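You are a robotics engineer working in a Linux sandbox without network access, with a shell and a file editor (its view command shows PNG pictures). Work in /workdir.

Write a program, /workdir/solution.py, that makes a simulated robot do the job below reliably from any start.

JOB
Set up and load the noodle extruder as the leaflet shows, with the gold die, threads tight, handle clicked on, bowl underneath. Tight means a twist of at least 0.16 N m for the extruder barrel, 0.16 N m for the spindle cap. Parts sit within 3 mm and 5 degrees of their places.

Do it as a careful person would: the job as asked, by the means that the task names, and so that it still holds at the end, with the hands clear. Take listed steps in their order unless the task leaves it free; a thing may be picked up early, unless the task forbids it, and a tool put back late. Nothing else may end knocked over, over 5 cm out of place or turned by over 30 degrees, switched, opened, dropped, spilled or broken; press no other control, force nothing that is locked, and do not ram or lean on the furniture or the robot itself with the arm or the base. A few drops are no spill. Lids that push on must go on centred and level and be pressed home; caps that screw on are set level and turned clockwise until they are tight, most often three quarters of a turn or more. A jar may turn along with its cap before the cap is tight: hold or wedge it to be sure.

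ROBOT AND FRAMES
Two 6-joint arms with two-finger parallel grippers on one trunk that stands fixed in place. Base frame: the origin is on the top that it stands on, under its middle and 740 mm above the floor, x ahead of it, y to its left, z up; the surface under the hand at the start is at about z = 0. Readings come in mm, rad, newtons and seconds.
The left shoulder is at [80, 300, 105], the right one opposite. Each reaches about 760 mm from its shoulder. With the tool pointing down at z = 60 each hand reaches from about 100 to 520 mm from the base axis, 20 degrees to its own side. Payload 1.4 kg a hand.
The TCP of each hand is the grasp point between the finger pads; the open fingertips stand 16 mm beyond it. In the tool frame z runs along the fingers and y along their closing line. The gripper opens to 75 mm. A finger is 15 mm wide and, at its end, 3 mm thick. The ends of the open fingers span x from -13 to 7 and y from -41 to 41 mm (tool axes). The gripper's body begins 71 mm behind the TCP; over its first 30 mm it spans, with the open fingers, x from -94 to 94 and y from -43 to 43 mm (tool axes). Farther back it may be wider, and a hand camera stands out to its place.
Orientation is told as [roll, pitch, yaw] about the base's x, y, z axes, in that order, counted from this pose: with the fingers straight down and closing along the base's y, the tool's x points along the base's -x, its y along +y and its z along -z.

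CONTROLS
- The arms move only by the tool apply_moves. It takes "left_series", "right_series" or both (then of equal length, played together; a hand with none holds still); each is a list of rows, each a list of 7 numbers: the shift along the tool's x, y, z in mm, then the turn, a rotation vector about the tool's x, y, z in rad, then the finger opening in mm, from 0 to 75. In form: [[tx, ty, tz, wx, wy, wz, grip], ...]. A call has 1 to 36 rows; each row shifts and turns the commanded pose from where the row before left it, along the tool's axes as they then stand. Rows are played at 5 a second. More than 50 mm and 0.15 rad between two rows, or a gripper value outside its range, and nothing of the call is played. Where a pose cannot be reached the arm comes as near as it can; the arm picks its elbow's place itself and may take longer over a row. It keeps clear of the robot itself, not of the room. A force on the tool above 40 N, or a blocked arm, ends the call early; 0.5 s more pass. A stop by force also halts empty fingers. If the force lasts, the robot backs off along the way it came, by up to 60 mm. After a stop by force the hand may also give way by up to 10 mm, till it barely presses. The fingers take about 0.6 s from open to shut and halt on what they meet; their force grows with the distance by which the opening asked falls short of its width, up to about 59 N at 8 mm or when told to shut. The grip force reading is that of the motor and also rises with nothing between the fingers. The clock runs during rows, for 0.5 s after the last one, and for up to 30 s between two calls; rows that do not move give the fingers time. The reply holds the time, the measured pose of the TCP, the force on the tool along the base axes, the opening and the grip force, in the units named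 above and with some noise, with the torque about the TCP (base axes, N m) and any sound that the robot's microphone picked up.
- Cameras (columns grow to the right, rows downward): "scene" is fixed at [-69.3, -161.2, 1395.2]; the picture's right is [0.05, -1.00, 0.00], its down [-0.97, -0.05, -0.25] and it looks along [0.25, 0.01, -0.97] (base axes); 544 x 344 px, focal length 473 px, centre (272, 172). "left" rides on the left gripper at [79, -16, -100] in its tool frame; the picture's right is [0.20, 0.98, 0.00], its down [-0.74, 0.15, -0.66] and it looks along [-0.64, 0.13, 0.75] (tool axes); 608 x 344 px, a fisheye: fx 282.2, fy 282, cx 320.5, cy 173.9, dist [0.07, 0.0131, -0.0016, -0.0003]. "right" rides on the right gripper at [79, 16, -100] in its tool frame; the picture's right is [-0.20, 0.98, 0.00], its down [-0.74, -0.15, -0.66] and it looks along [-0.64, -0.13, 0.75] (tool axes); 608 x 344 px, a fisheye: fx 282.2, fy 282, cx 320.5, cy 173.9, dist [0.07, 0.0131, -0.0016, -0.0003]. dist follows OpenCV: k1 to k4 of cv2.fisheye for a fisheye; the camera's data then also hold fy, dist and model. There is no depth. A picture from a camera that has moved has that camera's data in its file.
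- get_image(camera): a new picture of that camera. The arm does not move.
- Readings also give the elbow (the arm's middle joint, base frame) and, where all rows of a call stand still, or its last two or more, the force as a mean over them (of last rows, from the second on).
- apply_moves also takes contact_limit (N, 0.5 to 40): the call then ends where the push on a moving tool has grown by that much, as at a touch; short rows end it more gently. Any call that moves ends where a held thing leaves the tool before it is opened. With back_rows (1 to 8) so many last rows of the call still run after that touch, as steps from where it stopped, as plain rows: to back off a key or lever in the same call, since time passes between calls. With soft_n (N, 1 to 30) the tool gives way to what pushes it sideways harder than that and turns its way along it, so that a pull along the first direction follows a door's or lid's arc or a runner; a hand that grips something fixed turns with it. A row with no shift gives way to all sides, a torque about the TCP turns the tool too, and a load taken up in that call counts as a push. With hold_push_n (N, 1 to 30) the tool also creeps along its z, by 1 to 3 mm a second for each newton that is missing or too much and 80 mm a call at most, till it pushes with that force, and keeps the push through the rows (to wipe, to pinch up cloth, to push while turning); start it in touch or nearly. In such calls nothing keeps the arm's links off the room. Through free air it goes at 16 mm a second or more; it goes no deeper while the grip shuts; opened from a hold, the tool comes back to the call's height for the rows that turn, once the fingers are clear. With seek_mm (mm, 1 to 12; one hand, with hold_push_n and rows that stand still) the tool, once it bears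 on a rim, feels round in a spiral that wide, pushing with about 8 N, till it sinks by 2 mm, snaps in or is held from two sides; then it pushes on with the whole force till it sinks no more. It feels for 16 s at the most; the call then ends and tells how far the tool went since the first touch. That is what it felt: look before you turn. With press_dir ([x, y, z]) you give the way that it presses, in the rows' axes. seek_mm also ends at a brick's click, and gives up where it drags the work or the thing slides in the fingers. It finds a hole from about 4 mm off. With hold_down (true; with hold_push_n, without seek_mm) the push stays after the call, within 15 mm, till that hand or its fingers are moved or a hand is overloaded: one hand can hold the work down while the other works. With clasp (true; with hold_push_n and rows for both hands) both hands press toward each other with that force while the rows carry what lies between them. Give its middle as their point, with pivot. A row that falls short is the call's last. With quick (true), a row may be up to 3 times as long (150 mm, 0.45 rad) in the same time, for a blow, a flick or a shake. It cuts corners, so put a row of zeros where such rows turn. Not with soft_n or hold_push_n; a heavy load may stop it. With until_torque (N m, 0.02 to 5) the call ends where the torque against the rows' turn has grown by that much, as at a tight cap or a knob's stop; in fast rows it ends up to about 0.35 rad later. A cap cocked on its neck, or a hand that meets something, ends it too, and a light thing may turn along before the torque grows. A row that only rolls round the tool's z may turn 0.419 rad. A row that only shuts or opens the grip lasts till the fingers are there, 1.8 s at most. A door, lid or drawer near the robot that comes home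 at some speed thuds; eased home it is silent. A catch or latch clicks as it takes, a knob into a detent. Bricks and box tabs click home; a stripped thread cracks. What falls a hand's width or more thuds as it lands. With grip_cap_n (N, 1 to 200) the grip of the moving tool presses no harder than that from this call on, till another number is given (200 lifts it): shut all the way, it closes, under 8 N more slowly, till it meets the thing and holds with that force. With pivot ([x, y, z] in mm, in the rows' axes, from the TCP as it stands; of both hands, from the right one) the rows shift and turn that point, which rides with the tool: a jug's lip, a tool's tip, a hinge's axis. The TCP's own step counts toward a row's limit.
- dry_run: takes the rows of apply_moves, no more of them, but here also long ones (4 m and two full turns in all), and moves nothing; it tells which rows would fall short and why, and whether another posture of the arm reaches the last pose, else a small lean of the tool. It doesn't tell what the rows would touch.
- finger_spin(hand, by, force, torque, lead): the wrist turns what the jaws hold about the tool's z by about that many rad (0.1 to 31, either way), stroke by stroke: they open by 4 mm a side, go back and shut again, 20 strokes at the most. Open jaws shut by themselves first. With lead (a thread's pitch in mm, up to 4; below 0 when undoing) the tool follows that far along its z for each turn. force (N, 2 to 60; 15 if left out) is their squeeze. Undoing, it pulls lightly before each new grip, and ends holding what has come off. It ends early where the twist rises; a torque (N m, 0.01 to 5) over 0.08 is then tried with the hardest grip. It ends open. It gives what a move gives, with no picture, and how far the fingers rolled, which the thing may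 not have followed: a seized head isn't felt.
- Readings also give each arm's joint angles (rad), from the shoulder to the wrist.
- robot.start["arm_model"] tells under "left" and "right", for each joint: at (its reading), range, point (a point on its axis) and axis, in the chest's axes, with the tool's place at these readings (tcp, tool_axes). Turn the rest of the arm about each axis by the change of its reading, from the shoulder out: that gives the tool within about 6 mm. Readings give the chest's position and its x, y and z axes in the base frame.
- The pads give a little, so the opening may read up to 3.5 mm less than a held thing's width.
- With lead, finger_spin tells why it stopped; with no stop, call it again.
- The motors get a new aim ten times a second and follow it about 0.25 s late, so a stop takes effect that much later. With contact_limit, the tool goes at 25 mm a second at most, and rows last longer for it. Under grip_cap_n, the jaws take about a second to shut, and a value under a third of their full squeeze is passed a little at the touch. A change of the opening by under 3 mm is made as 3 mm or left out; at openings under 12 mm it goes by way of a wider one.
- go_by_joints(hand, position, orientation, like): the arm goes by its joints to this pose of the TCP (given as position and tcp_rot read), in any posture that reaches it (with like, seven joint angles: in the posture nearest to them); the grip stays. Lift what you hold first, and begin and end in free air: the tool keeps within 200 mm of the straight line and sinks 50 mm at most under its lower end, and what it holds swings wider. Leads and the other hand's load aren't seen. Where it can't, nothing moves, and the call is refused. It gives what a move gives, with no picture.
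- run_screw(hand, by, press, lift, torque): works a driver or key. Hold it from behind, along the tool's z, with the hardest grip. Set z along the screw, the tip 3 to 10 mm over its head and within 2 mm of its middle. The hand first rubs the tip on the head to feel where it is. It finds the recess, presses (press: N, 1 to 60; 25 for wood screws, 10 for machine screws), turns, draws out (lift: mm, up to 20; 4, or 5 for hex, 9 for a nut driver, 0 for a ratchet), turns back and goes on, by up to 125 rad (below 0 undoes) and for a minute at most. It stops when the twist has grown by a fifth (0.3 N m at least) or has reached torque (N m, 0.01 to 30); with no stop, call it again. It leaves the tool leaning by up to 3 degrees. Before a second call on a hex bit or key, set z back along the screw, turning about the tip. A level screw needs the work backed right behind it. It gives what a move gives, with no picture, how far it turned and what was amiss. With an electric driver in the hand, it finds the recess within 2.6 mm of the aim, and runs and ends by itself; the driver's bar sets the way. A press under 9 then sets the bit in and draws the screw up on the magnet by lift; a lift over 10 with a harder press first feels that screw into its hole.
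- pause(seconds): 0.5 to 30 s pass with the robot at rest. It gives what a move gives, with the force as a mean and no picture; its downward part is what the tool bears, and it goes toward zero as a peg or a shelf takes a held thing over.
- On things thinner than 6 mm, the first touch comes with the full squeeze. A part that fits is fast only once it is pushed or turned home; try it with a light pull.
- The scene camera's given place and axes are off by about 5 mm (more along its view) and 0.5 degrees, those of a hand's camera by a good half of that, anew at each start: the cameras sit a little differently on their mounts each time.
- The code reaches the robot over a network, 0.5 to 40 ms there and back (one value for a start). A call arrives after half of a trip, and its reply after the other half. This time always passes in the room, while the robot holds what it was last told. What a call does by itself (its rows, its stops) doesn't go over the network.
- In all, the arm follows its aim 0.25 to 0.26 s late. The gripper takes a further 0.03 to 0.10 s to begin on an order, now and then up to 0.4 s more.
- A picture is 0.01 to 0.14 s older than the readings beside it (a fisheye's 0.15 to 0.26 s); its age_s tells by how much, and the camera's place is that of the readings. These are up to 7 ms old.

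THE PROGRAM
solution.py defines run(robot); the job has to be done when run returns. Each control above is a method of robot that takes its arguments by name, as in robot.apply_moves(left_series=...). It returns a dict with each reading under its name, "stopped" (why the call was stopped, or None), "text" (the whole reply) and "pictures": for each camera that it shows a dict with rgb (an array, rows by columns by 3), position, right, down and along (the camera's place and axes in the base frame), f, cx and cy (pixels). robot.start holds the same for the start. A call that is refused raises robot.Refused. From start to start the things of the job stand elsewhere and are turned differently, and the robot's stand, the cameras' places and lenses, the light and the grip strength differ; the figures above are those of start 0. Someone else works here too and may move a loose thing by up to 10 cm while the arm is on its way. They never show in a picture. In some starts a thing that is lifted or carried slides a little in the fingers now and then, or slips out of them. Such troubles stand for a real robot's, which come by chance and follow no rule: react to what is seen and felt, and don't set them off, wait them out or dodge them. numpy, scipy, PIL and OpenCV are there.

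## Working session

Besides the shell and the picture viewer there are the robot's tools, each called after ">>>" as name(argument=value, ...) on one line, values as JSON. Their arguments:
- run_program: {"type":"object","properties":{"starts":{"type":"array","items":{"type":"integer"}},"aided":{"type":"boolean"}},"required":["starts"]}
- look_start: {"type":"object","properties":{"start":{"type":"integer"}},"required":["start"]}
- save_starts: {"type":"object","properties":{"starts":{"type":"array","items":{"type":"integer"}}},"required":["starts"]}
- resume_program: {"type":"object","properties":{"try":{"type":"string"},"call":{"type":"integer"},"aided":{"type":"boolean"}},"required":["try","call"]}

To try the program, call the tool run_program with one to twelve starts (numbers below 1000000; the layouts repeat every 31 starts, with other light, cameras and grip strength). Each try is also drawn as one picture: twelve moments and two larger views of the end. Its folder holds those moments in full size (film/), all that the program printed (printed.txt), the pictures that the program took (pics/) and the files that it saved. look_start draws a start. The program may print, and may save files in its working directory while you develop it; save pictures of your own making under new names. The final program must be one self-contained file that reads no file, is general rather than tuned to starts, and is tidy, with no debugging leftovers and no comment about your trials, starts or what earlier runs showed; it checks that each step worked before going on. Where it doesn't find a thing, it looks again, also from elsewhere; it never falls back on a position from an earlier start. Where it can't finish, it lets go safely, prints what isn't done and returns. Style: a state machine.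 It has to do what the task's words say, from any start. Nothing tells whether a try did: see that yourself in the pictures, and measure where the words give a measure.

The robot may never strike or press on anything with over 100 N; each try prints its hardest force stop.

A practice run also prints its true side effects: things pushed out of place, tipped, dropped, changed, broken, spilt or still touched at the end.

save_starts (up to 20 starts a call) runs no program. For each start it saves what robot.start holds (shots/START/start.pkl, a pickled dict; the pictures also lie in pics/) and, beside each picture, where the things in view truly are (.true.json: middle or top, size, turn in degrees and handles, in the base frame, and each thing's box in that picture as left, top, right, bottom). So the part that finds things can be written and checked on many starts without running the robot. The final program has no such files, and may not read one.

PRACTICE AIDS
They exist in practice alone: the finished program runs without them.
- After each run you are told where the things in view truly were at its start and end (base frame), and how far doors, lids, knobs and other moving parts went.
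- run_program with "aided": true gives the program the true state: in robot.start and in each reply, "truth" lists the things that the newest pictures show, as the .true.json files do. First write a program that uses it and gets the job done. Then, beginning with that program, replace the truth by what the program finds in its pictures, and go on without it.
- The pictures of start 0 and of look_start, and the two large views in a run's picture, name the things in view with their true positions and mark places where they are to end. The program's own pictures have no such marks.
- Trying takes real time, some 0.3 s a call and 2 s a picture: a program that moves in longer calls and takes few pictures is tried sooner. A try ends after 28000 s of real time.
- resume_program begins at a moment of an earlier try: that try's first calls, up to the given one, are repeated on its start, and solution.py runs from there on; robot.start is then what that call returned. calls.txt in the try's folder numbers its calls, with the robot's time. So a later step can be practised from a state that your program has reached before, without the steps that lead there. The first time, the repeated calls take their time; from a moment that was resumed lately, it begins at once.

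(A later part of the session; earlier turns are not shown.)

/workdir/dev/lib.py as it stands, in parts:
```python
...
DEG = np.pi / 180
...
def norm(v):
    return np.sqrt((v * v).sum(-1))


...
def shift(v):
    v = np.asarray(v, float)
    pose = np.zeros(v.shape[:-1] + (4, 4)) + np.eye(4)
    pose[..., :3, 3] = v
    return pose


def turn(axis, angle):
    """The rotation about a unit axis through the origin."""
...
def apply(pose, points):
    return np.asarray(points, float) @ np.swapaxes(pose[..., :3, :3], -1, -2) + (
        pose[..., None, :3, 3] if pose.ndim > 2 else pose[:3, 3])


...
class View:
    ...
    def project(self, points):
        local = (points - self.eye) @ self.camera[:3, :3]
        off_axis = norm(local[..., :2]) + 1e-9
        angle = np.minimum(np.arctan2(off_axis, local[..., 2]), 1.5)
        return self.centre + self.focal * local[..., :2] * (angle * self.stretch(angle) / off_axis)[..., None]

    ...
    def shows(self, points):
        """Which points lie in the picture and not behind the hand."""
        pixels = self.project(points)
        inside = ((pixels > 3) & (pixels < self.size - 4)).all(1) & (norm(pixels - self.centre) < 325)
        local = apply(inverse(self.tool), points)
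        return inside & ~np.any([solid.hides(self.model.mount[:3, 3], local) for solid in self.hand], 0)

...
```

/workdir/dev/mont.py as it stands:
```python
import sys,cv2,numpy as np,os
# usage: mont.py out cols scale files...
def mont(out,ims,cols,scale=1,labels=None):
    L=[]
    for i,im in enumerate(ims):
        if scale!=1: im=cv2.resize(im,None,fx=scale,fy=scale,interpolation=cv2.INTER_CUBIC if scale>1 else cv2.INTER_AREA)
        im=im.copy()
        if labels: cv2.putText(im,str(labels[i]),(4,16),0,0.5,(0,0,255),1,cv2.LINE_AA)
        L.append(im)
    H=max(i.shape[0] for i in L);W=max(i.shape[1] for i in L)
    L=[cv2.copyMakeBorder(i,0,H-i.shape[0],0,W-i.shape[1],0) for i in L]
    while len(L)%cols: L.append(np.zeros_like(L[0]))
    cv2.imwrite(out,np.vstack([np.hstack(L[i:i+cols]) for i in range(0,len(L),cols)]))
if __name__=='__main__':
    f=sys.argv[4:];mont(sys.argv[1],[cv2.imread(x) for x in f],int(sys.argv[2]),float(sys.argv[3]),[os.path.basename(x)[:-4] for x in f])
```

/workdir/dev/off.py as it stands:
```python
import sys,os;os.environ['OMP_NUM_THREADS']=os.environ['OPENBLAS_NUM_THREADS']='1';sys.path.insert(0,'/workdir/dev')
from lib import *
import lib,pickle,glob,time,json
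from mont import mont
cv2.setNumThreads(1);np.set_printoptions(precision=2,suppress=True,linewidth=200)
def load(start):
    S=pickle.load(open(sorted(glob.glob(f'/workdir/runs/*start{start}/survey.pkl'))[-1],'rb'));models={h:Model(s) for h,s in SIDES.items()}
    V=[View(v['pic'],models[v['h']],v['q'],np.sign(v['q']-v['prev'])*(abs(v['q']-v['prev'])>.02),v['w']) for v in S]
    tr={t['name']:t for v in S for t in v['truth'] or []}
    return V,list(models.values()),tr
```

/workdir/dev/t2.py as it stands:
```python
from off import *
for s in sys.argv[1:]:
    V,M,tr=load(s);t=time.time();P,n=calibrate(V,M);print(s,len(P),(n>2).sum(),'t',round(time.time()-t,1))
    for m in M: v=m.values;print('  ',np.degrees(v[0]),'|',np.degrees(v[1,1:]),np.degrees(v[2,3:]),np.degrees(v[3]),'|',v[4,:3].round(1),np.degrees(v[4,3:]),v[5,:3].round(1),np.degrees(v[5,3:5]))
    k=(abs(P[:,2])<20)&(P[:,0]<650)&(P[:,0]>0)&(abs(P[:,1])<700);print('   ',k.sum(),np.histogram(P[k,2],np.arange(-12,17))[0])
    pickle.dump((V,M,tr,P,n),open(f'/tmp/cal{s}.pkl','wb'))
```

```bash
cd /workdir; cat dev/vis.py dev/meas.py dev/ex.py dev/mot.py; ls runs; ls shots/0/pics; cat shots/0/pics/*scene*.true.json | head -c 3500
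```

```text
from mot import *
import cv2
def skew(v):
    S=np.zeros(v.shape[:-1]+(3,3));S[...,0,1]=-v[...,2];S[...,0,2]=v[...,1];S[...,1,0]=v[...,2];S[...,1,2]=-v[...,0];S[...,2,0]=-v[...,1];S[...,2,1]=v[...,0];return S
def tf(M,X): return np.asarray(X,float)@M[:3,:3].T+M[:3,3]
class Lathe:
    def __init__(s,profile,rims=None,at=np.eye(4),outline=True):
        s.p=np.array(profile,float);s.at=at;s.outline=outline
        s.rims=[i for i in range(len(s.p)) if s.p[i,0]>0] if rims is None else rims
    def edges(s,eye,step):
        e=tf(inv(s.at),eye);P=[];D=[];G=[]
        for i in s.rims:
            r,z=s.p[i];a=np.linspace(0,2*np.pi,max(12,int(6.28*r/step)),endpoint=False)
            P.append(np.c_[r*np.cos(a),r*np.sin(a),np.full(len(a),z)]);D.append(np.c_[-np.sin(a),np.cos(a),0*a]);G.append(np.full(len(a),i))
        rho,phi=np.hypot(e[0],e[1]),np.arctan2(e[1],e[0])
        for i,((r0,z0),(r1,z1)) in enumerate(zip(s.p,s.p[1:])):
            if z1<=z0 or not s.outline: continue
            c=((z1-z0)*r0-(r1-r0)*(z0-e[2]))/((z1-z0)*rho)
            if abs(c)>=1: continue
            n=max(1,int(np.hypot(r1-r0,z1-z0)/step));t=(np.arange(n)+.5)/n
            for a in (phi+np.arccos(c),phi-np.arccos(c)):
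                A=np.array([r0*np.cos(a),r0*np.sin(a),z0]);B=np.array([r1*np.cos(a),r1*np.sin(a),z1])
                P.append(A+t[:,None]*(B-A));D.append(np.tile((B-A)/np.linalg.norm(B-A),(n,1)));G.append(np.full(n,100+i))
        if not P: return np.zeros((0,3)),np.zeros((0,3)),np.zeros(0)
        return tf(s.at,np.vstack(P)),np.vstack(D)@s.at[:3,:3].T,np.concatenate(G)
    def hides(s,eye,X):
        I=inv(s.at);e=tf(I,eye);d=tf(I,X)-e;far=1-1.5/np.linalg.norm(d,axis=1);hit=np.zeros(len(d),bool)
        with np.errstate(all='ignore'):
            for (r0,z0),(r1,z1) in zip(s.p,s.p[1:]):
                if z0==z1:
                    t=(z0-e[2])/d[:,2];r=np.hypot(e[0]+t*d[:,0],e[1]+t*d[:,1]);hit|=(t>0)&(t<far)&(r>min(r0,r1))&(r<max(r0,r1));continue
                k=(r1-r0)/(z1-z0);re=r0+k*(e[2]-z0)
                a=d[:,0]**2+d[:,1]**2-(k*d[:,2])**2;b=e[0]*d[:,0]+e[1]*d[:,1]-re*k*d[:,2];c=e[0]**2+e[1]**2-re*re;q=np.sqrt(b*b-a*c)
                for t in ((-b-q)/a,(-b+q)/a):
                    z=e[2]+t*d[:,2];hit|=(t>0)&(t<far)&(z>min(z0,z1))&(z<max(z0,z1))
        return hit
class Box:
    def __init__(s,lo,hi,show=None): s.lo=np.array(lo,float);s.hi=np.array(hi,float);s.show=show
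    def edges(s,eye,step):
        P=[];D=[];G=[];B=np.array([s.lo,s.hi])
        for k in range(3):
            i,j=(k+1)%3,(k+2)%3;L=s.hi[k]-s.lo[k];n=int(L/step)
            if n<2: continue
            for u in (0,1):
                for v in (0,1):
                    p=np.zeros((n,3));p[:,k]=s.lo[k]+(np.arange(n)+.5)*L/n;p[:,i]=B[u,i];p[:,j]=B[v,j]
                    P.append(p);D.append(np.tile(np.eye(3)[k],(n,1)));G.append(np.full(n,k*4+u*2+v))
        return np.vstack(P),np.vstack(D),np.concatenate(G)
    def hides(s,eye,X):
        d=X-eye+1e-9;t0=(s.lo+.05-eye)/d;t1=(s.hi-.05-eye)/d;a=np.minimum(t0,t1).max(1);b=np.maximum(t0,t1).min(1)
        return (a<b)&(b>0)&(a<1)
def edges(parts,eye,step):
    E=[p.edges(eye,step) for p in parts];P=np.vstack([e[0] for e in E]);D=np.vstack([e[1] for e in E]);G=np.concatenate([e[2]+1000*i for i,e in enumerate(E)])
    ok=~np.any([p.hides(eye,P) for p in parts],0)
    return P[ok],D[ok],G[ok].astype(int)
def tr(x,y,z): return T(np.eye(3),[x,y,z])
def overlay(pic,C,things,zoom=4,box=None,step=1.5):
    im=pic['rgb'][:,:,::-1];U=[]
    for parts,M in things:
        P,D,G=edges(parts,tf(inv(M),C[:3,3]),step);U.append(proj(pic,C,tf(M,P)))
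    U=np.vstack(U)
    if box is None:
        lo=np.clip(U.min(0)-10,0,[590,330]).astype(int);hi=np.clip(U.max(0)+10,lo+8,[608,344]).astype(int)
    else: lo,hi=np.array(box[:2]),np.array(box[2:])
    if zoom>20: zoom=zoom/max(hi-lo)
    im=cv2.resize(im[lo[1]:hi[1],lo[0]:hi[0]],None,fx=zoom,fy=zoom,interpolation=cv2.INTER_CUBIC)
    for u in (U-lo+.5)*zoom-.5: cv2.circle(im,(int(u[0]*8),int(u[1]*8)),7,(255,0,255),-1,cv2.LINE_AA,3)
    return im[::-1,::-1]
def lab(pic):
    if 'lab' not in pic: pic['lab']=cv2.cvtColor(pic['rgb'].astype(np.float32)/255,cv2.COLOR_RGB2Lab)*np.float32([1,1.5,1.5])
    return pic['lab']
def search(pic,uv,tan,reach):
    """offset along the normal of the likeliest edge at each point, and its strength"""
    nrm=np.c_[-tan[:,1],tan[:,0]];n=int(np.ceil(reach*2))+2;s=np.arange(-n-1,n+2)*.5
    g=(uv[:,None,None]+s[:,None,None]*nrm[:,None,None]+np.array([-1.5,0,1.5])[:,None]*tan[:,None,None]).astype(np.float32).reshape(len(uv),-1,2)
    v=cv2.remap(lab(pic),g,None,cv2.INTER_CUBIC,borderMode=cv2.BORDER_REPLICATE).reshape(len(uv),len(s),3,3).mean(2)
    m=np.linalg.norm(v[:,2:]-v[:,:-2],axis=2);s=s[2:-2]
    a,b,c=m[:,:-2],m[:,1:-1],m[:,2:];peak=(b>=a)&(b>c)
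    sc=np.where(peak,b/(b+4)*np.exp(-.5*(s/(.6*reach))**2),0);k=sc.argmax(1);i=np.arange(len(uv));a,b,c=a[i,k],b[i,k],c[i,k]
    return s[k]+.25*(a-c)/np.minimum(a-2*b+c,-1e-6),np.where(sc[i,k]>0,b,0),nrm
def measure(pic,C,mask,parts,M,reach,step=3,others=()):
    P,D,G=edges(parts,tf(inv(M),C[:3,3]),step);X=tf(M,P);uv=proj(pic,C,X)
    ok=(uv[:,0]>2)&(uv[:,0]<605)&(uv[:,1]>2)&(uv[:,1]<341);ok[ok]=mask[uv[ok,1].astype(int),uv[ok,0].astype(int)]>0
    for pp,MM in others:
        for p in pp: ok&=~p.hides(tf(inv(MM),C[:3,3]),tf(inv(MM),X))
    if ok.sum()<3: return None
    P,D,G,X,uv=P[ok],D[ok],G[ok],X[ok],uv[ok];t=proj(pic,C,X+.1*D@M[:3,:3].T)-uv;t/=np.linalg.norm(t,axis=1,keepdims=True)
    off,st,nrm=search(pic,uv,t,reach)
    J=np.stack([((proj(pic,C,X+.1*e)-uv)*nrm).sum(1)*10 for e in np.eye(3)],1)
    return dict(X=X,P=P,G=G,off=off,st=st,J=J,uv=uv,nrm=nrm)
import sys;sys.path.insert(0,'/workdir/dev')
from vis import *
from sfm import gmask
from mont import mont
V,X,n=pickle.load(open('/workdir/dev/sfm0b.pkl','rb'));V=[v for v in V if v['id'][:3]=='005']
GM={h:gmask(h) for h in SIDE}
def fitall(make,dims,M,views,free,reaches,camfree=0.7,fixdims=()):
    names=list(dims);x=np.array([dims[k] for k in names],float)
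    for reach in reaches:
        nd=len(x);N=6+nd+6*len(views);H=np.zeros((N,N));g=np.zeros(N);res=[]
        parts=make(**dict(zip(names,x)))
        for i,v in enumerate(views):
            m=measure(v['p'],v['C'],GM[v['h']],parts,M,reach)
            if m is None: continue
            J=np.zeros((len(m['X']),N));J[:,:3]=m['J'];J[:,3:6]=np.cross(m['X']-M[:3,3],m['J'])
            o=6+nd+6*i;J[:,o:o+3]=-m['J'];J[:,o+3:o+6]=-np.cross(m['X']-v['C'][:3,3],m['J'])
            eye=tf(inv(M),v['C'][:3,3])
            for k in range(nd):
                y=x.copy();y[k]+=.02;E=[p.edges(eye,3) for p in make(**dict(zip(names,y)))];P2=np.vstack([e[0] for e in E]);G2=np.concatenate([e[2]+1000*j for j,e in enumerate(E)])
                d=np.linalg.norm(m['P'][:,None]-P2[None],axis=2)+1e3*(m['G'][:,None]!=G2[None]);dP=P2[d.argmin(1)]-m['P'];dP[d.min(1)>.1]=0
                J[:,6+k]=((dP@M[:3,:3].T)*m['J']).sum(1)/.02
            w=m['st']**2/(m['st']**2+9)/(1+(m['off']/(.3*reach))**2);res+=list(m['off'][w>.3])
            H+=J.T@(J*w[:,None]);g+=J.T@(w*m['off'])
        pr=np.r_[np.where(free,1e-3,1e12),[1e9 if k in fixdims else (3 if reach<3.5 else 1e4) for k in names],np.tile([1/camfree**2]*3+[(250/camfree)**2]*3,len(views))*20]
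        for i,v in enumerate(views):
            v.setdefault('Cs',v['C'].copy());o=6+nd+6*i;g[o:o+6]-=pr[o:o+6]*np.r_[v['C'][:3,3]-v['Cs'][:3,3],lg(v['C'][:3,:3]@v['Cs'][:3,:3].T)]
        s=np.linalg.solve(H+np.diag(pr),g);M=T(rv(s[3:6])@M[:3,:3],M[:3,3]+s[:3]);x+=s[6:6+nd]
        for i,v in enumerate(views):
            o=6+nd+6*i;v['C']=T(rv(s[o+3:o+6])@v['C'][:3,:3],v['C'][:3,3]+s[o:o+3])
    print('pos',M[:3,3],'axis',M[:3,2],'x',M[:3,0],'rms',np.std(res),{k:round(float(a),2) for k,a in zip(names,x)})
    return M,dict(zip(names,x))
def stand(bx,by,bz,px,py,p0,p1,ro,ri,rh,top,lx,lr):
    return [Box([-bx,-by,0],[bx,by,bz]),Box([-px,-py,p0],[px,py,p1]),Lathe([(ro,p1),(ro,top),(ri,top),(ri,p1),(rh,p1)]),Lathe([(lr,bz),(lr,p0)],[],tr(lx,0,0)),Lathe([(lr,bz),(lr,p0)],[],tr(-lx,0,0))]
def sel(ids): return [v for v in V if int(v['id'][4:]) in ids]
if __name__=='__main__':
    vs=sel([7,12,17,22,27,32,37,42,103,108,113,118,123,128,133,138])
    d=dict(bx=90,by=70,bz=12,px=82,py=36,p0=76,p1=81,ro=27,ri=23,rh=19,top=93,lx=70,lr=5)
    M,d=fitall(stand,d,T(rz(np.radians(-91)),[300,-34,0]),vs,[1]*6,[8,8,6,6,4,4,3,3,3,3,3,2,2,2,2,1.5,1.5],fixdims=['top'])
    mont('/workdir/view/a.png',[overlay(v['p'],v['C'],[(stand(**d),M)],750,step=2.5) for v in sel([7,27,103,118,123,133])],2)
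    pickle.dump((V,M),open('/workdir/dev/m1.pkl','wb'))
# experiment harness for start 0 with the offline calibration
import sys,pickle;sys.path.insert(0,'/workdir/dev')
import cal2
from cal import *
import os
if not os.path.exists('/workdir/dev/x0.pkl'):
    pickle.dump(pickle.load(open('/workdir/dev/sfm0b.pkl','rb'))[2],open('/workdir/dev/x0.pkl','wb'))
X0=pickle.load(open('/workdir/dev/x0.pkl','rb'));W0=pickle.load(open('/workdir/dev/W0.pkl','rb'))
def mount(h):
    p=X0[:46] if h=='left' else X0[46:];return CAM[h]@T(rv(p[9:12]),p[6:9])
def cam(h,a): return W0@cal2.campose(X0,dict(h=h,a=a,dir=np.zeros(6)))[0]
def tool(h,a): return cam(h,a)@inv(mount(h))
def solve(h,M):
    N=M.copy()
    for _ in range(5):
        a=ik(h,N)
        if a is None: raise Exception('unreachable')
        N=N@inv(tool(h,a))@M
    return N
def marg(h,M):
    try: return margin(h,solve(h,M))
    except Exception: return -1
def frame(z,y,p):
    z=np.array(z,float);z/=np.linalg.norm(z);y=np.array(y,float);y-=z*(y@z);y/=np.linalg.norm(y);return T(np.c_[np.cross(y,z),y,z],p)
def lean(az,tilt,p,flip=False):
    az,tilt=np.radians([az,tilt]);M=T(rpy(0,-tilt,az),p)
    return M@T(rz(np.pi),[0,0,0]) if flip else M
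def spin(M,c,a): return T(rz(a),np.array(c)-rz(a)@np.array(c))@M
class E:
    def __init__(s,robot,state=None):
        sys.stdout=open('out.txt','w',buffering=1)
        s.r=robot;s.last=robot.start;s.cmd={h:reading(robot.start,h) for h in SIDE};s.grip={h:75. for h in SIDE};s.log=[];s.n=0
        if state: s.cmd,s.grip=state
    def a(s,h): return canon(h,s.last[h+'_joint angles'])
    def at(s,h): return tool(h,s.a(h))
    def note(s,tag,r,h):
        s.last=r;s.n+=1;s.log.append((tag,dict(r),pickle.loads(pickle.dumps((s.cmd,s.grip)))))
        M=s.at(h);R=reading(r,h)
        print(s.n,tag,h[0],'t%.0f'%r['time'],'at',M[:3,3].round(1),'e',(R[:3,3]-s.cmd[h][:3,3]).round(1),np.degrees(lg(R[:3,:3]@s.cmd[h][:3,:3].T)).round(1),'F',np.round(r.get(h+'_mean force',r[h+'_force']),1),'T',r[h+'_torque'],'w',r[h+'_grip_width'],r[h+'_grip_force'],r['stopped'] or '',' | '.join(l for l in r['text'].split('\n') if not l.startswith(('time:','left_','right_','chest','left joints','right joints'))))
    def raw(s,h,poses,grip=None,tag='mv',**kw):
        if grip is not None: s.grip[h]=grip
        for i in range(0,len(poses),36):
            r=s.r.apply_moves(**{h+'_series':rows_for(poses[i:i+36],s.cmd[h],s.grip[h])},**kw)
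            s.cmd[h]=poses[i:i+36][-1];s.note(tag,r,h)
            if r['stopped']: break
        return r
    def goj(s,h,M,**kw): N=solve(h,M);return s.raw(h,jline(h,s.cmd[h],N)+[N],**kw)
    def gol(s,h,M,step=30,**kw): N=solve(h,M);return s.raw(h,line(s.cmd[h],N,step)+[N],**kw)
    def hold(s,h,n=1,**kw): return s.raw(h,[s.cmd[h]]*n,**kw)
    def fine(s,h,M,tol=.8):
        for _ in range(5):
            e=M[:3,3]-s.at(h)[:3,3]
            if np.linalg.norm(e)<tol: break
            s.raw(h,[tr(*(e*.8))@s.cmd[h]],tag='fine')
    def sync(s,h,M):
        N=solve(h,M);r=s.r.go_by_joints(hand=h,position=list(map(float,N[:3,3])),orientation=list(map(float,Ro.from_matrix(N[:3,:3]@DOWN).as_euler('xyz'))))
        s.cmd[h]=N;s.note('sync',r,h);return r
    def pic(s,h,tag=''):
        r=s.r.get_image(camera=h);s.n+=1;s.log.append(('pic',dict(r,h=h,tag=tag,C=None if h=='scene' else cam(h,s.a(h)),a=None if h=='scene' else s.a(h),tools={k:s.at(k) for k in SIDE}),pickle.loads(pickle.dumps((s.cmd,s.grip)))))
        print(s.n,'pic',h,tag,[(t['name'][-6:],t['centre'],t['yaw'],t['tilt']) for t in r.get('truth',[]) if any(k in t['name'] for k in s.watch)]);return r
    watch=()
    def save(s): pickle.dump((s.r.start,s.log),open('log.pkl','wb'))
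def state(run,call):
    return pickle.load(open(f'/workdir/runs/{run}/log.pkl','rb'))[1][call-1][2]
def fine2(s,h,M,tol=.7,pt=(0,0,20),w=(1,1,.3),n=8,d=np.radians(.22)):
    N=solve(h,M);at=ik(h,N)
    for _ in range(n):
        a=s.a(h);err=at-a;e=(tf(M,pt)-tf(s.at(h),pt))*w
        if np.linalg.norm(e)<tol and np.abs(err).max()<np.radians(.6): return True
        c=ik(h,s.cmd[h]);sg=np.sign(err);mv=np.abs(err)>np.radians([.06,.08,.08,.12,.12,.3])
        c=np.where(mv,at+sg*np.clip((c-a)*sg,d*.5,np.radians(.8)),a+.5*(c-a))
        s.raw(h,[fk(h,c)],tag='fine');print('      ',np.degrees(at-s.a(h)).round(2),np.degrees(c-s.a(h)).round(2),(tf(M,pt)-tf(s.at(h),pt)).round(1))
E.fine=fine2
def fine3(s,h,M,tol=.8,pt=(0,0,20),w=(1,1,.3),n=6,gain=.8):
    for _ in range(n):
        A=s.at(h);e=tf(M,pt)-tf(A,pt);r=lg(M[:3,:3]@A[:3,:3].T)
        if np.linalg.norm(e*w)<tol and np.linalg.norm(r)<.012: return True
        c=tf(s.cmd[h],pt);R=rv(r*.6);s.raw(h,[T(R,c-R@c+e*gain)@s.cmd[h]],tag='fine')
E.fine=fine3
def logof(run): return pickle.load(open(f'/workdir/runs/{run}/log.pkl','rb'))[1]
def tool_at(run,n,h): return tool(h,canon(h,logof(run)[n-1][1][h+'_joint angles']))
def truth(e,name,h='left'):
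    e.watch=(name,);r=e.pic(h);t=[t for t in r['truth'] if name in t['name']];return t[0] if t else None
def servo(e,h,name,goal,n=5):
    for k in range(n):
        t=truth(e,name,h);d=np.array(goal,float)-t['centre']
        if np.abs(d[:2]).max()<.6 and abs(d[2])<1.6: break
        e.raw(h,[tr(*(np.clip(d,-4,4)*.7))@e.cmd[h]],tag='fine')
from kin import *
import pickle, os
def rows_for(poses,start,grip):
    out=[];M=start
    for P in poses:
        D=inv(M)@P;out.append([*map(float,D[:3,3]),*map(float,lg(D[:3,:3])),float(grip)]);M=P
    return out
def line(A,B,step=40,ang=0.13):
    w=lg(A[:3,:3].T@B[:3,:3]);n=int(max(1,np.ceil(np.linalg.norm(B[:3,3]-A[:3,3])/step),np.ceil(np.linalg.norm(w)/ang)))
    return [T(A[:3,:3]@rv(w*k/n),A[:3,3]+(B[:3,3]-A[:3,3])*k/n) for k in range(1,n+1)]
def jline(h,A,B,step=45,ang=0.14):
    a,b=ik(h,A),ik(h,B)
    for n in range(1,200):
        P=[A]+[fk(h,a+(b-a)*k/n) for k in range(1,n+1)]
        if all(np.linalg.norm(p[:3,3]-q[:3,3])<step and np.linalg.norm(lg(p[:3,:3].T@q[:3,:3]))<ang for p,q in zip(P,P[1:])): return P[1:]
class Bot:
    def __init__(s,robot):
        s.r=robot;s.last=robot.start;s.cmd={h:reading(robot.start,h) for h in SIDE};s.grip={h:75. for h in SIDE};s.log=[]
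    def note(s,tag,r,h=None):
        s.last=r
        s.log.append((tag,{k:v for k,v in r.items()},{h:s.cmd[h].copy() for h in SIDE}))
        if h:
            M=reading(r,h);print(tag,h,'t%.1f'%r['time'],'err',M[:3,3]-s.cmd[h][:3,3],np.degrees(lg(M[:3,:3]@s.cmd[h][:3,:3].T)),'dq',np.degrees(canon(h,r[h+'_joint angles'])-ik(h,s.cmd[h])).round(1),'F',r[h+'_force'],'Tq',r[h+'_torque'],'w',r[h+'_grip_width'],r[h+'_grip_force'],r['stopped'],list(r.get('pictures',{})))
    def play(s,h,poses,grip=None,tag='mv',**kw):
        if grip is not None: s.grip[h]=grip
        for i in range(0,len(poses),36):
            r=s.r.apply_moves(**{h+'_series':rows_for(poses[i:i+36],s.cmd[h],s.grip[h])},**kw)
            s.cmd[h]=poses[i:i+36][-1];s.note(tag,r,h)
            if r['stopped']: print(r['text']);break
        return r
    def goj(s,h,M,**kw): return s.play(h,jline(h,s.cmd[h],M)+[M],**kw)
    def gol(s,h,M,step=40,**kw): return s.play(h,line(s.cmd[h],M,step)+[M],**kw)
    def sync(s,h,M):
        r=s.r.go_by_joints(hand=h,position=list(map(float,M[:3,3])),orientation=list(map(float,Ro.from_matrix(M[:3,:3]@DOWN).as_euler('xyz'))))
        s.cmd[h]=M;s.note('sync',r,h);return r
    def pic(s,h):
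        r=s.r.get_image(camera=h);s.note('pic',r);return r
    def save(s): pickle.dump((s.r.start,s.log),open('log.pkl','wb'))
CAM={'left':T(np.array([[0.2025,-0.7386,-0.6430],[0.9793,0.1523,0.1335],[-0.0007,-0.6567,0.7541]]),[79,-16,-100.2]),
     'right':T(np.array([[-0.2025,-0.7386,-0.6430],[0.9793,-0.1523,-0.1335],[0.0007,-0.6567,0.7541]]),[79,16,-100.2])}
for h in CAM: CAM[h][:3,:3]=Ro.from_matrix(CAM[h][:3,:3]).as_matrix()
HULL=np.array([[0,41,16],[0,-41,16],[-94,43,-71],[-94,-43,-71],[94,43,-71],[94,-43,-71],[100,0,-100],[-44,0,-166]])
def rand_view(h,target,dmin,dmax,rng,zmin=110,xmax=470):
    for _ in range(200000):
        a=rng.uniform(LO+0.06,HI-0.06)
        a[0]=rng.uniform(-1.5,1.5);a[1]=rng.uniform(-0.6,1.2);a[2]=rng.uniform(0.9,2.6);a[3]=rng.uniform(0.3,1.48);a[4]=rng.uniform(-.9,.9)
        M=fk(h,a);C=M@CAM[h];v=(inv(C)@[*target,1])[:3];d=np.linalg.norm(v)
        if not(dmin<d<dmax) or v[2]<0: continue
        if not(-0.45<v[1]/v[2]<-0.15 and abs(v[0]/v[2])<0.5): continue
        P=HULL@M[:3,:3].T+M[:3,3]
        if P[:,2].min()<zmin or P[:,0].max()>xmax+0.5*P[:,2].min() or P[:,0].min()<130 or (P[:,1]*SIDE[h]).min()<-150: continue
        return M
def proj(pic,C,X):
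    v=(np.asarray(X,float)-C[:3,3])@C[:3,:3]
    if pic.get('model')!='fisheye': return np.stack([pic['cx']+pic['f']*v[...,0]/v[...,2],pic['cy']+pic['f']*v[...,1]/v[...,2]],-1)
    r=np.hypot(v[...,0],v[...,1])+1e-12;th=np.arctan2(r,v[...,2]);k=pic['dist'];t2=th*th
    s=th*(1+t2*(k[0]+t2*(k[1]+t2*(k[2]+t2*k[3]))))/r
    return np.stack([pic['cx']+pic['f']*s*v[...,0],pic['cy']+pic['fy']*s*v[...,1]],-1)
def unproj(pic,uv):
    uv=np.asarray(uv,float);x=(uv[...,0]-pic['cx'])/pic['f'];y=(uv[...,1]-pic['cy'])/pic.get('fy',pic['f'])
    if pic.get('model')!='fisheye':
        v=np.stack([x,y,np.ones_like(x)],-1);return v/np.linalg.norm(v,axis=-1,keepdims=True)
    r=np.hypot(x,y)+1e-12;th=r.copy();k=pic['dist']
    for _ in range(8):
        t2=th*th;th=r/(1+t2*(k[0]+t2*(k[1]+t2*(k[2]+t2*k[3]))))
    return np.stack([np.sin(th)*x/r,np.sin(th)*y/r,np.cos(th)],-1)
002_start1
004_start0
005_start0
006_start0
007_start0
008_start0
009_start0
010_start0
011_start0
012_start0
013_start0
014_start0
015_start0
016_start0
017_start0
018_start0
019_start0
020_start0
021_start0
022_start0
023_start0
024_start0
025_start0
026_start0
027_start31
027_start32
027_start33
027_start34
027_start35
027_start36
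028_start37
028_start38
028_start39
028_start40
028_start41
028_start42
000_left.json
000_left.png
000_left.true.json
000_right.json
000_right.png
000_right.true.json
000_scene.json
000_scene.png
000_scene.true.json
{"time_s": 0.0, "things": [{"name": "noodle extruder stand", "centre": [300.0, -34.0, 47.0], "size": [180.0, 140.0, 93.0], "yaw": -91.0, "tilt": 0, "foot_top_z": [0.0, 93.0], "box": [205, 148, 267, 197]}, {"name": "round hole die", "centre": [439.0, 204.0, 11.0], "size": [45.0, 45.0, 22.0], "yaw": -8.0, "tilt": 0, "foot_top_z": [0.0, 22.0], "box": [155, 117, 171, 133]}, {"name": "buckwheat dough roll", "centre": [247.0, -182.0, 39.0], "size": [38.0, 38.0, 62.0], "yaw": -46.0, "tilt": 0, "foot_top_z": [8.0, 70.0], "box": [278, 181, 291, 198]}, {"name": "extruder piston", "centre": [346.0, -182.0, 20.0], "size": [44.0, 44.0, 24.0], "yaw": -38.0, "tilt": 0, "foot_top_z": [8.0, 32.0], "box": [278, 152, 293, 167]}, {"name": "blue noodle bowl", "centre": [382.0, -480.0, 23.0], "size": [100.0, 100.0, 37.0], "yaw": 95.0, "tilt": 11, "foot_top_z": [-5.0, 52.0], "box": [369, 135, 402, 165]}, {"name": "extruder barrel", "centre": [355.0, 121.0, 36.0], "size": [61.0, 61.0, 78.0], "yaw": 123.0, "tilt": 95, "foot_top_z": [2.0, 71.0], "box": [171, 139, 201, 159]}, {"name": "spindle cap", "centre": [241.0, 127.0, 24.0], "size": [58.0, 58.0, 92.0], "yaw": 49.0, "tilt": 105, "foot_top_z": [-21.0, 69.0], "box": [171, 174, 191, 206]}, {"name": "spindle handle", "centre": [300.0, -351.0, 19.0], "size": [24.0, 110.0, 22.0], "yaw": -90.0, "tilt": 0, "foot_top_z": [8.0, 30.0]}, {"name": "extruder parts board", "centre": [309.0, 247.0, 4.0], "size": [330.0, 130.0, 8.0], "yaw": -95.0, "tilt": 0, "foot_top_z": [0.0, 8.0], "box": [94, 138, 202, 194]}, {"name": "slotted die", "centre": [311.0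, 376.0, 19.0], "size": [45.0, 45.0, 22.0], "yaw": -95.0, "tilt": 0, "foot_top_z": [8.0, 30.0], "box": [98, 153, 110, 169]}, {"name": "dough board", "centre": [300.0, -345.0, 4.0], "size": [330.0, 130.0, 8.0], "yaw": -90.0, "tilt": 0, "foot_top_z": [0.0, 8.0], "box": [284, 155, 393, 201]}, {"name": "noodle extruder leaflet", "centre": [593.0, -61.0, 133.0], "size": [420.0, 193.0, 265.0], "yaw": -82.0, "tilt": 0, "foot_top_z": [0.0, 265.0], "box": [168, 18, 322, 119]}, {"name": "purple towel", "centre": [641.0, -490.0, 23.0], "corners": [[625.0, -362.0, 13.0], [530.0, -507.0, 9.0], [713.0, -606.0, 6.0], [746.0, -590.0, 18.0]], "top_z": 82.0, "own_corners": [[645.0, -409.0, 3.0], [530.0, -507.0, 9.0], [741.0, -549.0, 3.0], [609.0, -416.0, 48.0]], "lies_open": 0.27, "box": [354, 47, 422, 110]}]}
```

```bash
cd /workdir; python3 - <<'E'
import sys;sys.path.insert(0,'dev')
from off import *
V,M,tr=load(37)
mont('view/a.png',[v.rgb[...,::-1] for v in V[:18]],3,1,list(range(18)))
for k,t in tr.items(): print(k,{a:b for a,b in t.items() if a not in('name','box')})
E
```

```text
noodle extruder stand {'centre': [278.0, 48.0, 47.0], 'size': [180.0, 140.0, 93.0], 'yaw': -105.0, 'tilt': 0, 'foot_top_z': [0.0, 93.0]}
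round hole die {'centre': [265.0, 277.0, 19.0], 'size': [45.0, 45.0, 22.0], 'yaw': -146.0, 'tilt': 0, 'foot_top_z': [8.0, 30.0]}
buckwheat dough roll {'centre': [330.0, -106.0, 39.0], 'size': [38.0, 38.0, 62.0], 'yaw': 111.0, 'tilt': 0, 'foot_top_z': [8.0, 70.0]}
extruder piston {'centre': [234.0, -157.0, 17.0], 'size': [44.0, 44.0, 24.0], 'yaw': -42.0, 'tilt': 16, 'foot_top_z': [-3.0, 37.0]}
blue noodle bowl {'centre': [301.0, -344.0, 26.0], 'size': [100.0, 100.0, 37.0], 'yaw': -92.0, 'tilt': 0, 'foot_top_z': [8.0, 45.0]}
extruder barrel {'centre': [417.0, 211.0, 28.0], 'size': [61.0, 61.0, 78.0], 'yaw': -49.0, 'tilt': 95, 'foot_top_z': [-12.0, 69.0]}
spindle cap {'centre': [213.0, 376.0, 37.0], 'size': [58.0, 58.0, 92.0], 'yaw': 167.0, 'tilt': 90, 'foot_top_z': [8.0, 66.0]}
spindle handle {'centre': [309.0, -248.0, 19.0], 'size': [24.0, 110.0, 22.0], 'yaw': -92.0, 'tilt': 0, 'foot_top_z': [8.0, 30.0]}
dough board {'centre': [309.0, -242.0, 4.0], 'size': [330.0, 130.0, 8.0], 'yaw': -92.0, 'tilt': 0, 'foot_top_z': [0.0, 8.0]}
extruder parts board {'centre': [296.0, 365.0, 4.0], 'size': [330.0, 130.0, 8.0], 'yaw': -115.0, 'tilt': 0, 'foot_top_z': [0.0, 8.0]}
slotted die {'centre': [341.0, 485.0, 19.0], 'size': [45.0, 45.0, 22.0], 'yaw': -115.0, 'tilt': 0, 'foot_top_z': [8.0, 30.0]}
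purple towel {'centre': [641.0, -390.0, 23.0], 'corners': [[625.0, -262.0, 13.0], [530.0, -407.0, 9.0], [713.0, -506.0, 6.0], [746.0, -490.0, 18.0]], 'top_z': 82.0, 'own_corners': [[645.0, -309.0, 3.0], [530.0, -407.0, 9.0], [741.0, -449.0, 3.0], [609.0, -316.0, 48.0]], 'lies_open': 0.27}
noodle extruder leaflet {'centre': [596.0, 22.0, 133.0], 'size': [420.0, 193.0, 265.0], 'yaw': -96.0, 'tilt': 0, 'foot_top_z': [0.0, 265.0]}
```

View /workdir/view/a.png

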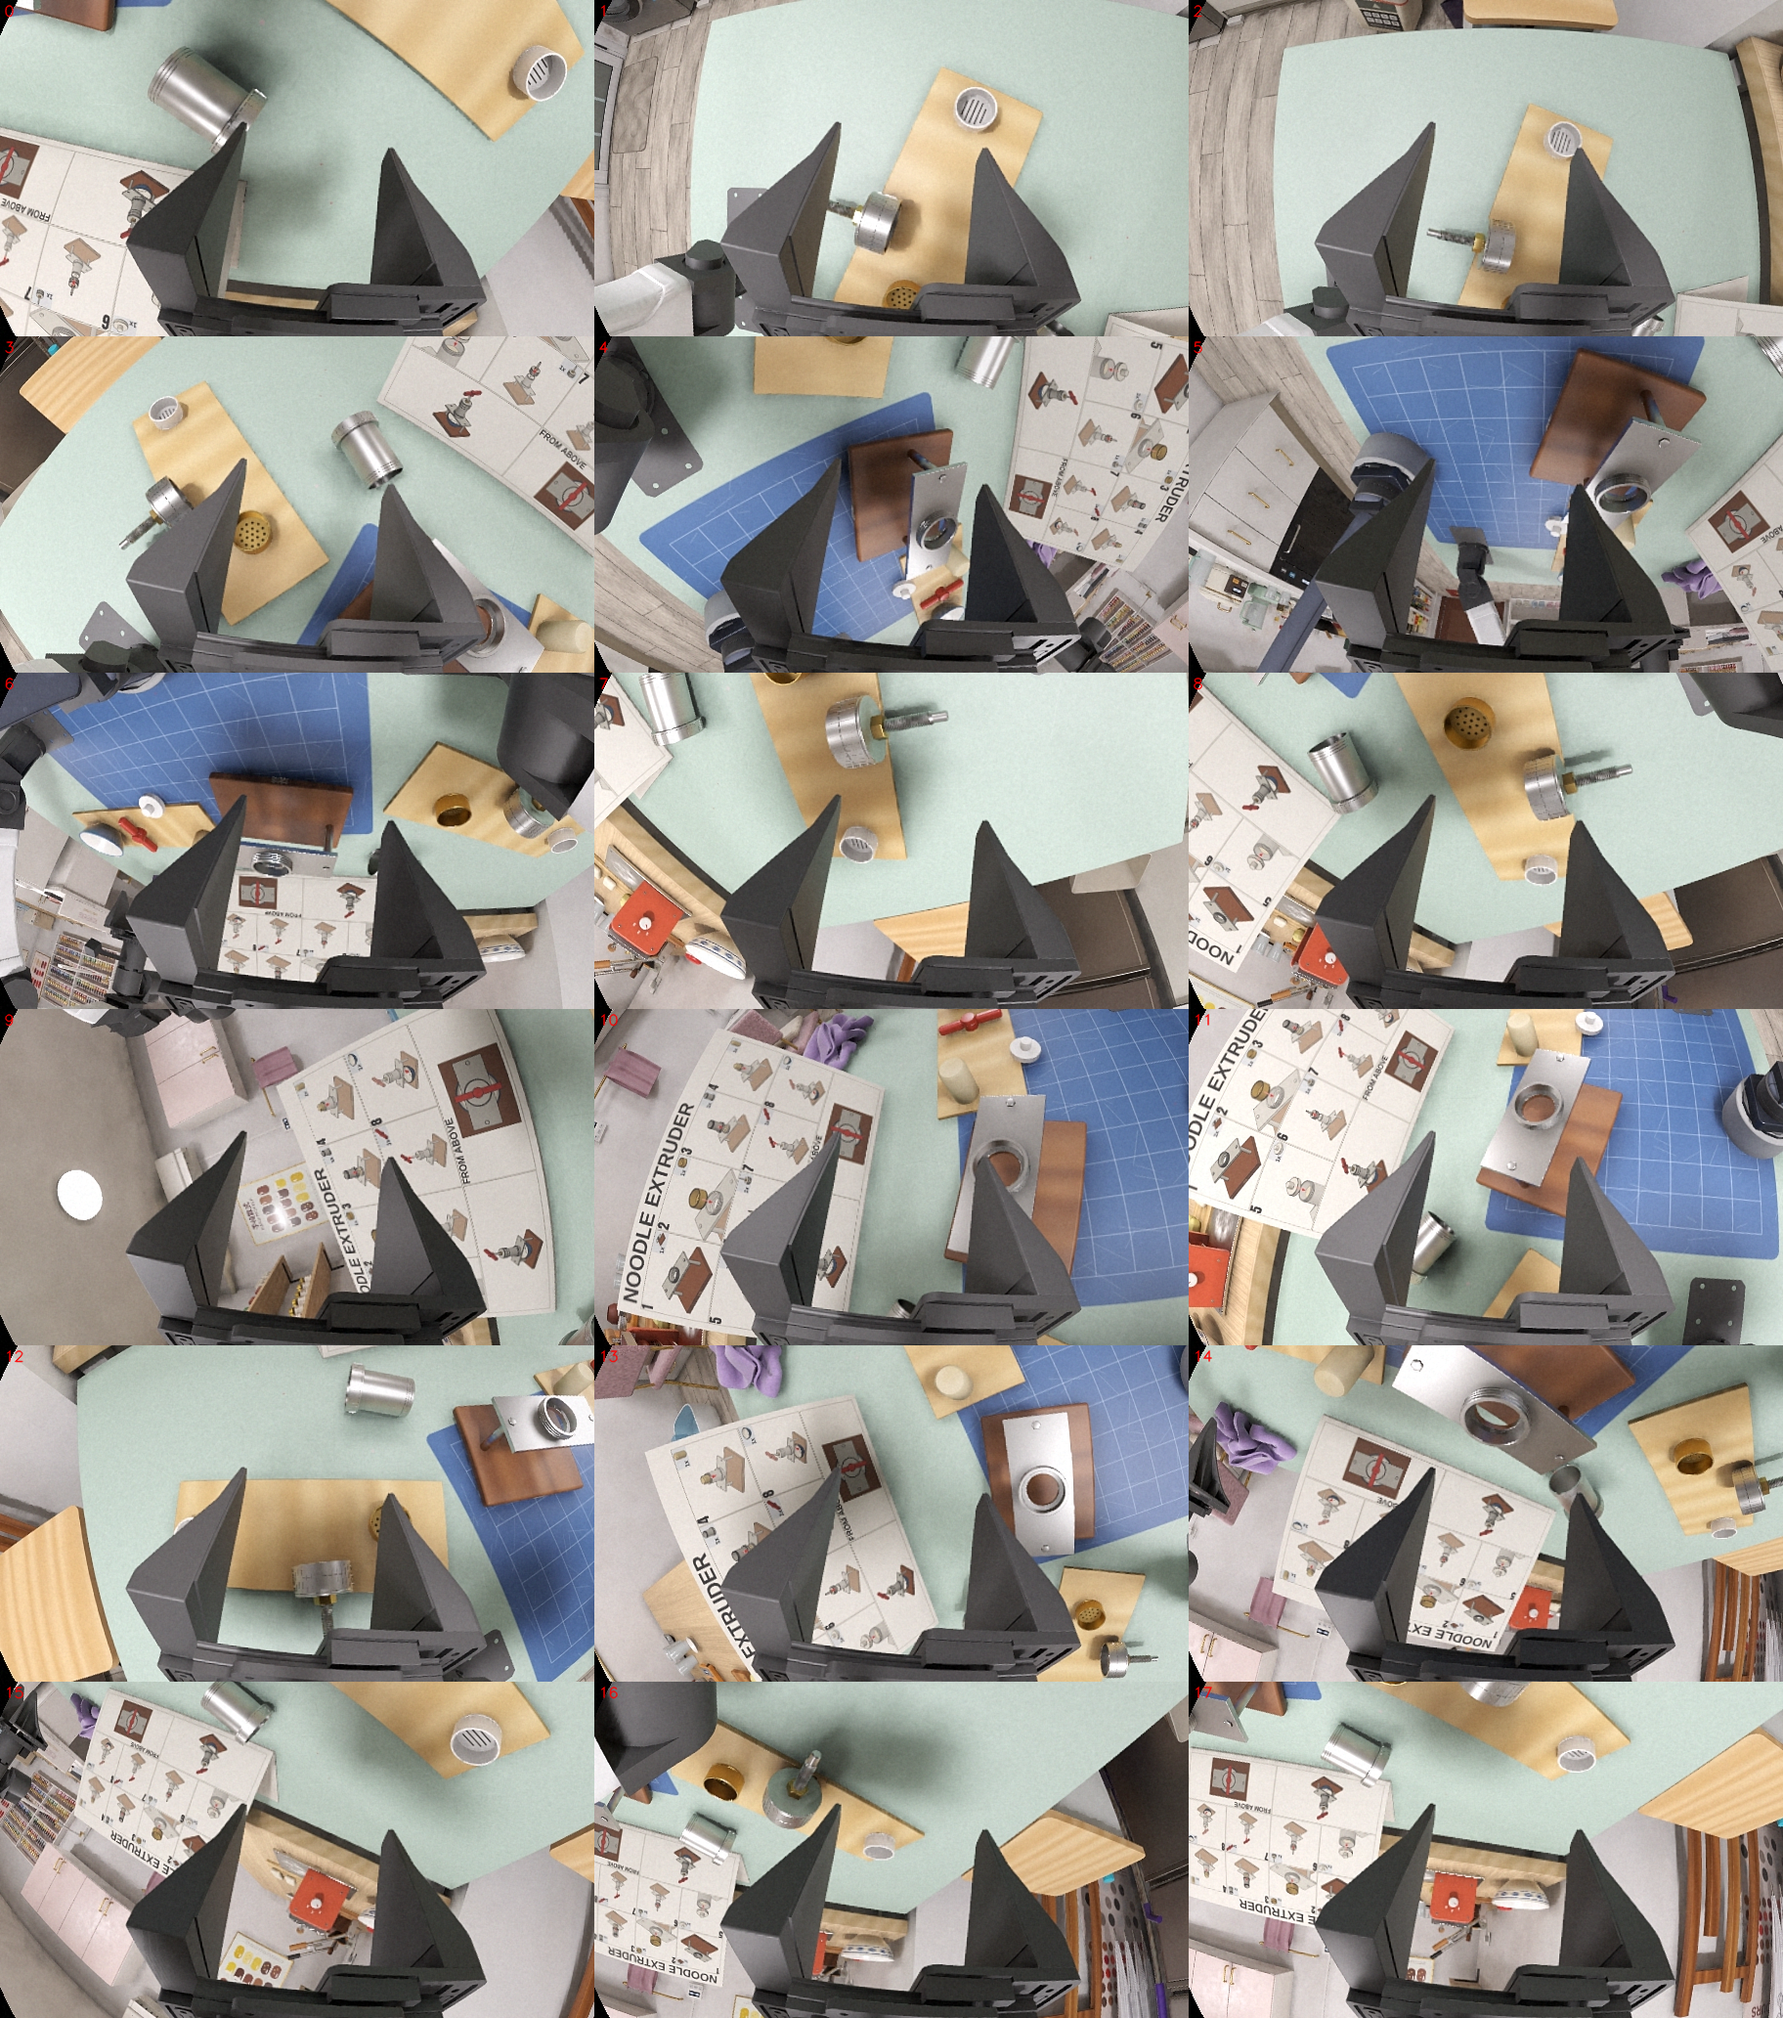

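```bash
cd /workdir; ls /tmp/cal*.pkl; (python3 dev/t2.py 31 32 33 34 35 36 >/dev/null &  python3 dev/t2.py 37 38 39 40 41 42 > /dev/null; wait); cat > dev/t4.py <<'E'
from off import *
def chroma(v):
    l=np.log(cv2.GaussianBlur(v.rgb.astype(np.float32),(0,0),1)+6);return np.dstack([l[...,0]-l[...,1],l[...,2]-l[...,1],l[...,1]])
R={}
for s in range(31,43):
    V,M,tr,P,n=pickle.load(open(f'/tmp/cal{s}.pkl','rb'))
    for m in M:
        vs=[v for v in V if v.model is m];C=[chroma(v) for v in vs]
        def col(pts):
            o=[np.zeros((0,3))]
            for v,c in zip(vs,C):
                k=v.shows(pts)&(norm(pts-v.eye)<450);u=v.project(pts[k]).round().astype(int);o.append(c[u[:,1],u[:,0]])
            return np.vstack(o)
        g=np.mgrid[150:450:10,0:600:10,0:1].reshape(3,-1).T*[1,m.side,1.];c=col(g);t=c[(c[:,0]<-.02)&(c[:,1]<.1)&(c[:,1]>-.2)];t0=np.median(t,0)
        print(s,m.side,t0,t.std(0),round(len(t)/len(c),2))
        rng=np.random.default_rng(0)
        for k,t in tr.items():
            if 'size' not in t or 'leaf' in k: continue
            p=t['centre']+rng.normal(0,4,(30,3))
            if 'board' in k: p=apply(shift(t['centre'])@turn(Z,t['yaw']*DEG),rng.uniform(-1,1,(200,3))*[150,50,0])
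            if 'stand' in k: p=apply(shift(t['centre'])@turn(Z,t['yaw']*DEG),rng.uniform(-1,1,(200,3))*[80,10,0]+[0,-50,-35])
            R.setdefault(k,[]).append(col(p)-t0)
        R.setdefault('mat',[]).append(col(rng.uniform(-1,1,(100,3))*[20,80,0]+[120,0,0])-t0)
for k,c in R.items():
    c=np.vstack(c);print(k,len(c),*[np.percentile(c[:,i],[10,30,50,70,90]) for i in range(3)])
E
python3 dev/t4.py
```

```text
/tmp/cal31.pkl
/tmp/cal32.pkl
/tmp/cal33.pkl
/tmp/cal34.pkl
/tmp/cal35.pkl
/tmp/cal36.pkl
/tmp/cal37.pkl
/tmp/cal38.pkl
/tmp/cal39.pkl
/tmp/cal40.pkl
/tmp/cal41.pkl
/tmp/cal42.pkl
31 1.0 [-0.04 -0.08  5.39] [0.01 0.03 0.17] 0.54
31 -1.0 [-0.03 -0.09  5.28] [0.01 0.02 0.14] 0.3
32 1.0 [-0.08 -0.08  5.13] [0.01 0.02 0.22] 0.37
32 -1.0 [-0.12 -0.05  5.22] [0.02 0.02 0.18] 0.49
33 1.0 [-0.1  -0.05  5.34] [0.02 0.02 0.21] 0.53
33 -1.0 [-0.07 -0.08  5.31] [0.01 0.02 0.12] 0.43
34 1.0 [-0.11 -0.02  5.36] [0.03 0.02 0.22] 0.62
34 -1.0 [-0.09 -0.02  5.36] [0.01 0.01 0.12] 0.46
35 1.0 [-0.16  0.    5.29] [0.03 0.02 0.26] 0.64
35 -1.0 [-0.09 -0.03  5.24] [0.01 0.02 0.13] 0.43
36 1.0 [-0.15  0.01  5.27] [0.04 0.03 0.26] 0.58
36 -1.0 [-0.05 -0.07  5.28] [0.01 0.02 0.1 ] 0.39
37 1.0 [-0.07 -0.05  5.34] [0.01 0.02 0.21] 0.49
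37 -1.0 [-0.03 -0.07  5.38] [0.01 0.02 0.1 ] 0.42
38 1.0 [-0.09 -0.06  5.33] [0.02 0.02 0.21] 0.52
38 -1.0 [-0.12 -0.02  5.39] [0.03 0.02 0.19] 0.52
39 1.0 [-0.06 -0.07  5.23] [0.01 0.02 0.21] 0.4
39 -1.0 [-0.07 -0.07  5.27] [0.01 0.02 0.11] 0.42
40 1.0 [-0.12 -0.03  5.39] [0.03 0.02 0.24] 0.61
40 -1.0 [-0.07 -0.05  5.39] [0.01 0.02 0.09] 0.52
41 1.0 [-0.1  -0.07  5.22] [0.01 0.02 0.18] 0.36
41 -1.0 [-0.08 -0.06  5.51] [0.01 0.02 0.08] 0.39
42 1.0 [-0.06 -0.09  5.28] [0.01 0.03 0.2 ] 0.5
42 -1.0 [-0.06 -0.06  5.23] [0.01 0.02 0.09] 0.5
noodle extruder stand 21566 [0.1  0.29 0.34 0.39 0.44] [-0.24 -0.19 -0.14 -0.07  0.04] [-0.94 -0.64 -0.49 -0.38 -0.19]
round hole die 2266 [0.22 0.34 0.39 0.46 0.53] [-1.14 -0.94 -0.71 -0.56 -0.27] [-1.43 -1.19 -0.95 -0.68 -0.27]
buckwheat dough roll 2925 [0.13 0.14 0.16 0.18 0.2 ] [-0.2  -0.16 -0.13 -0.1  -0.08] [-0.31 -0.19 -0.11 -0.02  0.11]
extruder piston 2765 [0.07 0.08 0.09 0.1  0.11] [0.02 0.04 0.04 0.05 0.06] [-0.16 -0.02  0.07  0.14  0.2 ]
blue noodle bowl 2357 [0.07 0.08 0.09 0.09 0.1 ] [0.02 0.03 0.04 0.05 0.06] [-0.06  0.08  0.14  0.18  0.22]
extruder barrel 2436 [0.08 0.09 0.1  0.11 0.13] [-0.03  0.01  0.03  0.04  0.05] [-0.5  -0.32 -0.2  -0.04  0.18]
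spindle cap 2344 [-0.01  0.07  0.1   0.16  0.26] [-0.36 -0.11 -0.03  0.    0.05] [-1.   -0.76 -0.55 -0.33 -0.02]
spindle handle 2438 [0.36 0.71 0.82 0.88 0.96] [-0.25 -0.12 -0.07 -0.05 -0.01] [-1.14 -0.86 -0.74 -0.63 -0.36]
extruder parts board 14306 [0.14 0.19 0.21 0.23 0.27] [-0.32 -0.26 -0.22 -0.19 -0.05] [-0.49 -0.23 -0.08  0.    0.07]
slotted die 2088 [0.09 0.1  0.1  0.11 0.16] [-0.08  0.02  0.04  0.04  0.05] [-0.8  -0.31 -0.18 -0.08  0.02]
dough board 16339 [0.09 0.19 0.21 0.23 0.28] [-0.28 -0.24 -0.21 -0.17  0.04] [-0.52 -0.19 -0.08  0.    0.09]
mat 10579 [-0.19 -0.16 -0.12 -0.07 -0.03] [0.25 0.28 0.32 0.35 0.39] [-0.52 -0.41 -0.34 -0.26 -0.16]
```

```bash
cd /workdir; cat > dev/t5.py <<'E'
from off import *
def chroma(v):
    l=np.log(cv2.GaussianBlur(v.rgb.astype(np.float32),(0,0),.8)+6);return np.dstack([l[...,0]-l[...,1],l[...,2]-l[...,1],l[...,1]])
COL={'table':((-.01,0,-.1),(.03,.03,.4),(150,220,150)),'mat':((-.12,.32,-.35),(.08,.1,.4),(200,80,30)),'wood':((.22,-.24,-.1),(.035,.05,.25),(120,190,220)),'shade':((.3,-.38,-.5),(.06,.09,.3),(90,150,180)),
'brown':((.39,-.17,-.6),(.08,.07,.35),(40,60,120)),'gold':((.42,-.85,-1),(.12,.25,.4),(0,255,255)),'dough':((.16,-.13,-.12),(.025,.04,.25),(255,0,255)),'white':((.09,.04,.05),(.025,.03,.2),(255,255,255)),'steel':((.1,.01,-.5),(.04,.06,.5),(90,90,90)),'red':((.85,-.08,-.75),(.2,.12,.4),(0,0,255))}
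out=[]
for s,ids in ((31,(3,14,19)),(35,(1,7,18)),(37,(3,21,30)),(40,(7,8,26)),(41,(19,26,30))):
    V,M,tr,P,n=pickle.load(open(f'/tmp/cal{s}.pkl','rb'));T={}
    for m in M:
        vs=[v for v in V if v.model is m];o=[]
        g=np.mgrid[150:450:10,0:600:10,0:1].reshape(3,-1).T*[1,m.side,1.]
        for v in vs:
            u=v.project(g[v.shows(g)]).round().astype(int);o.append(chroma(v)[u[:,1],u[:,0]])
        c=np.vstack(o);T[m]=np.median(c[(c[:,0]<-.02)&(c[:,1]<.1)&(c[:,1]>-.2)],0)
    for i in ids:
        v=V[i];c=chroma(v)-T[v.model]
        L=np.stack([(1+(((c-m)/sd)**2).sum(-1)/6)**-4.5/np.prod(sd)**.7 for m,sd,_ in COL.values()],-1);L/=L.sum(-1,keepdims=True)
        out+=[v.rgb[...,::-1],(L@np.array([x[2] for x in COL.values()])).astype(np.uint8)]
mont('view/a.png',out,6,.55)
E
python3 dev/t5.py
```

```text
(no output)
```

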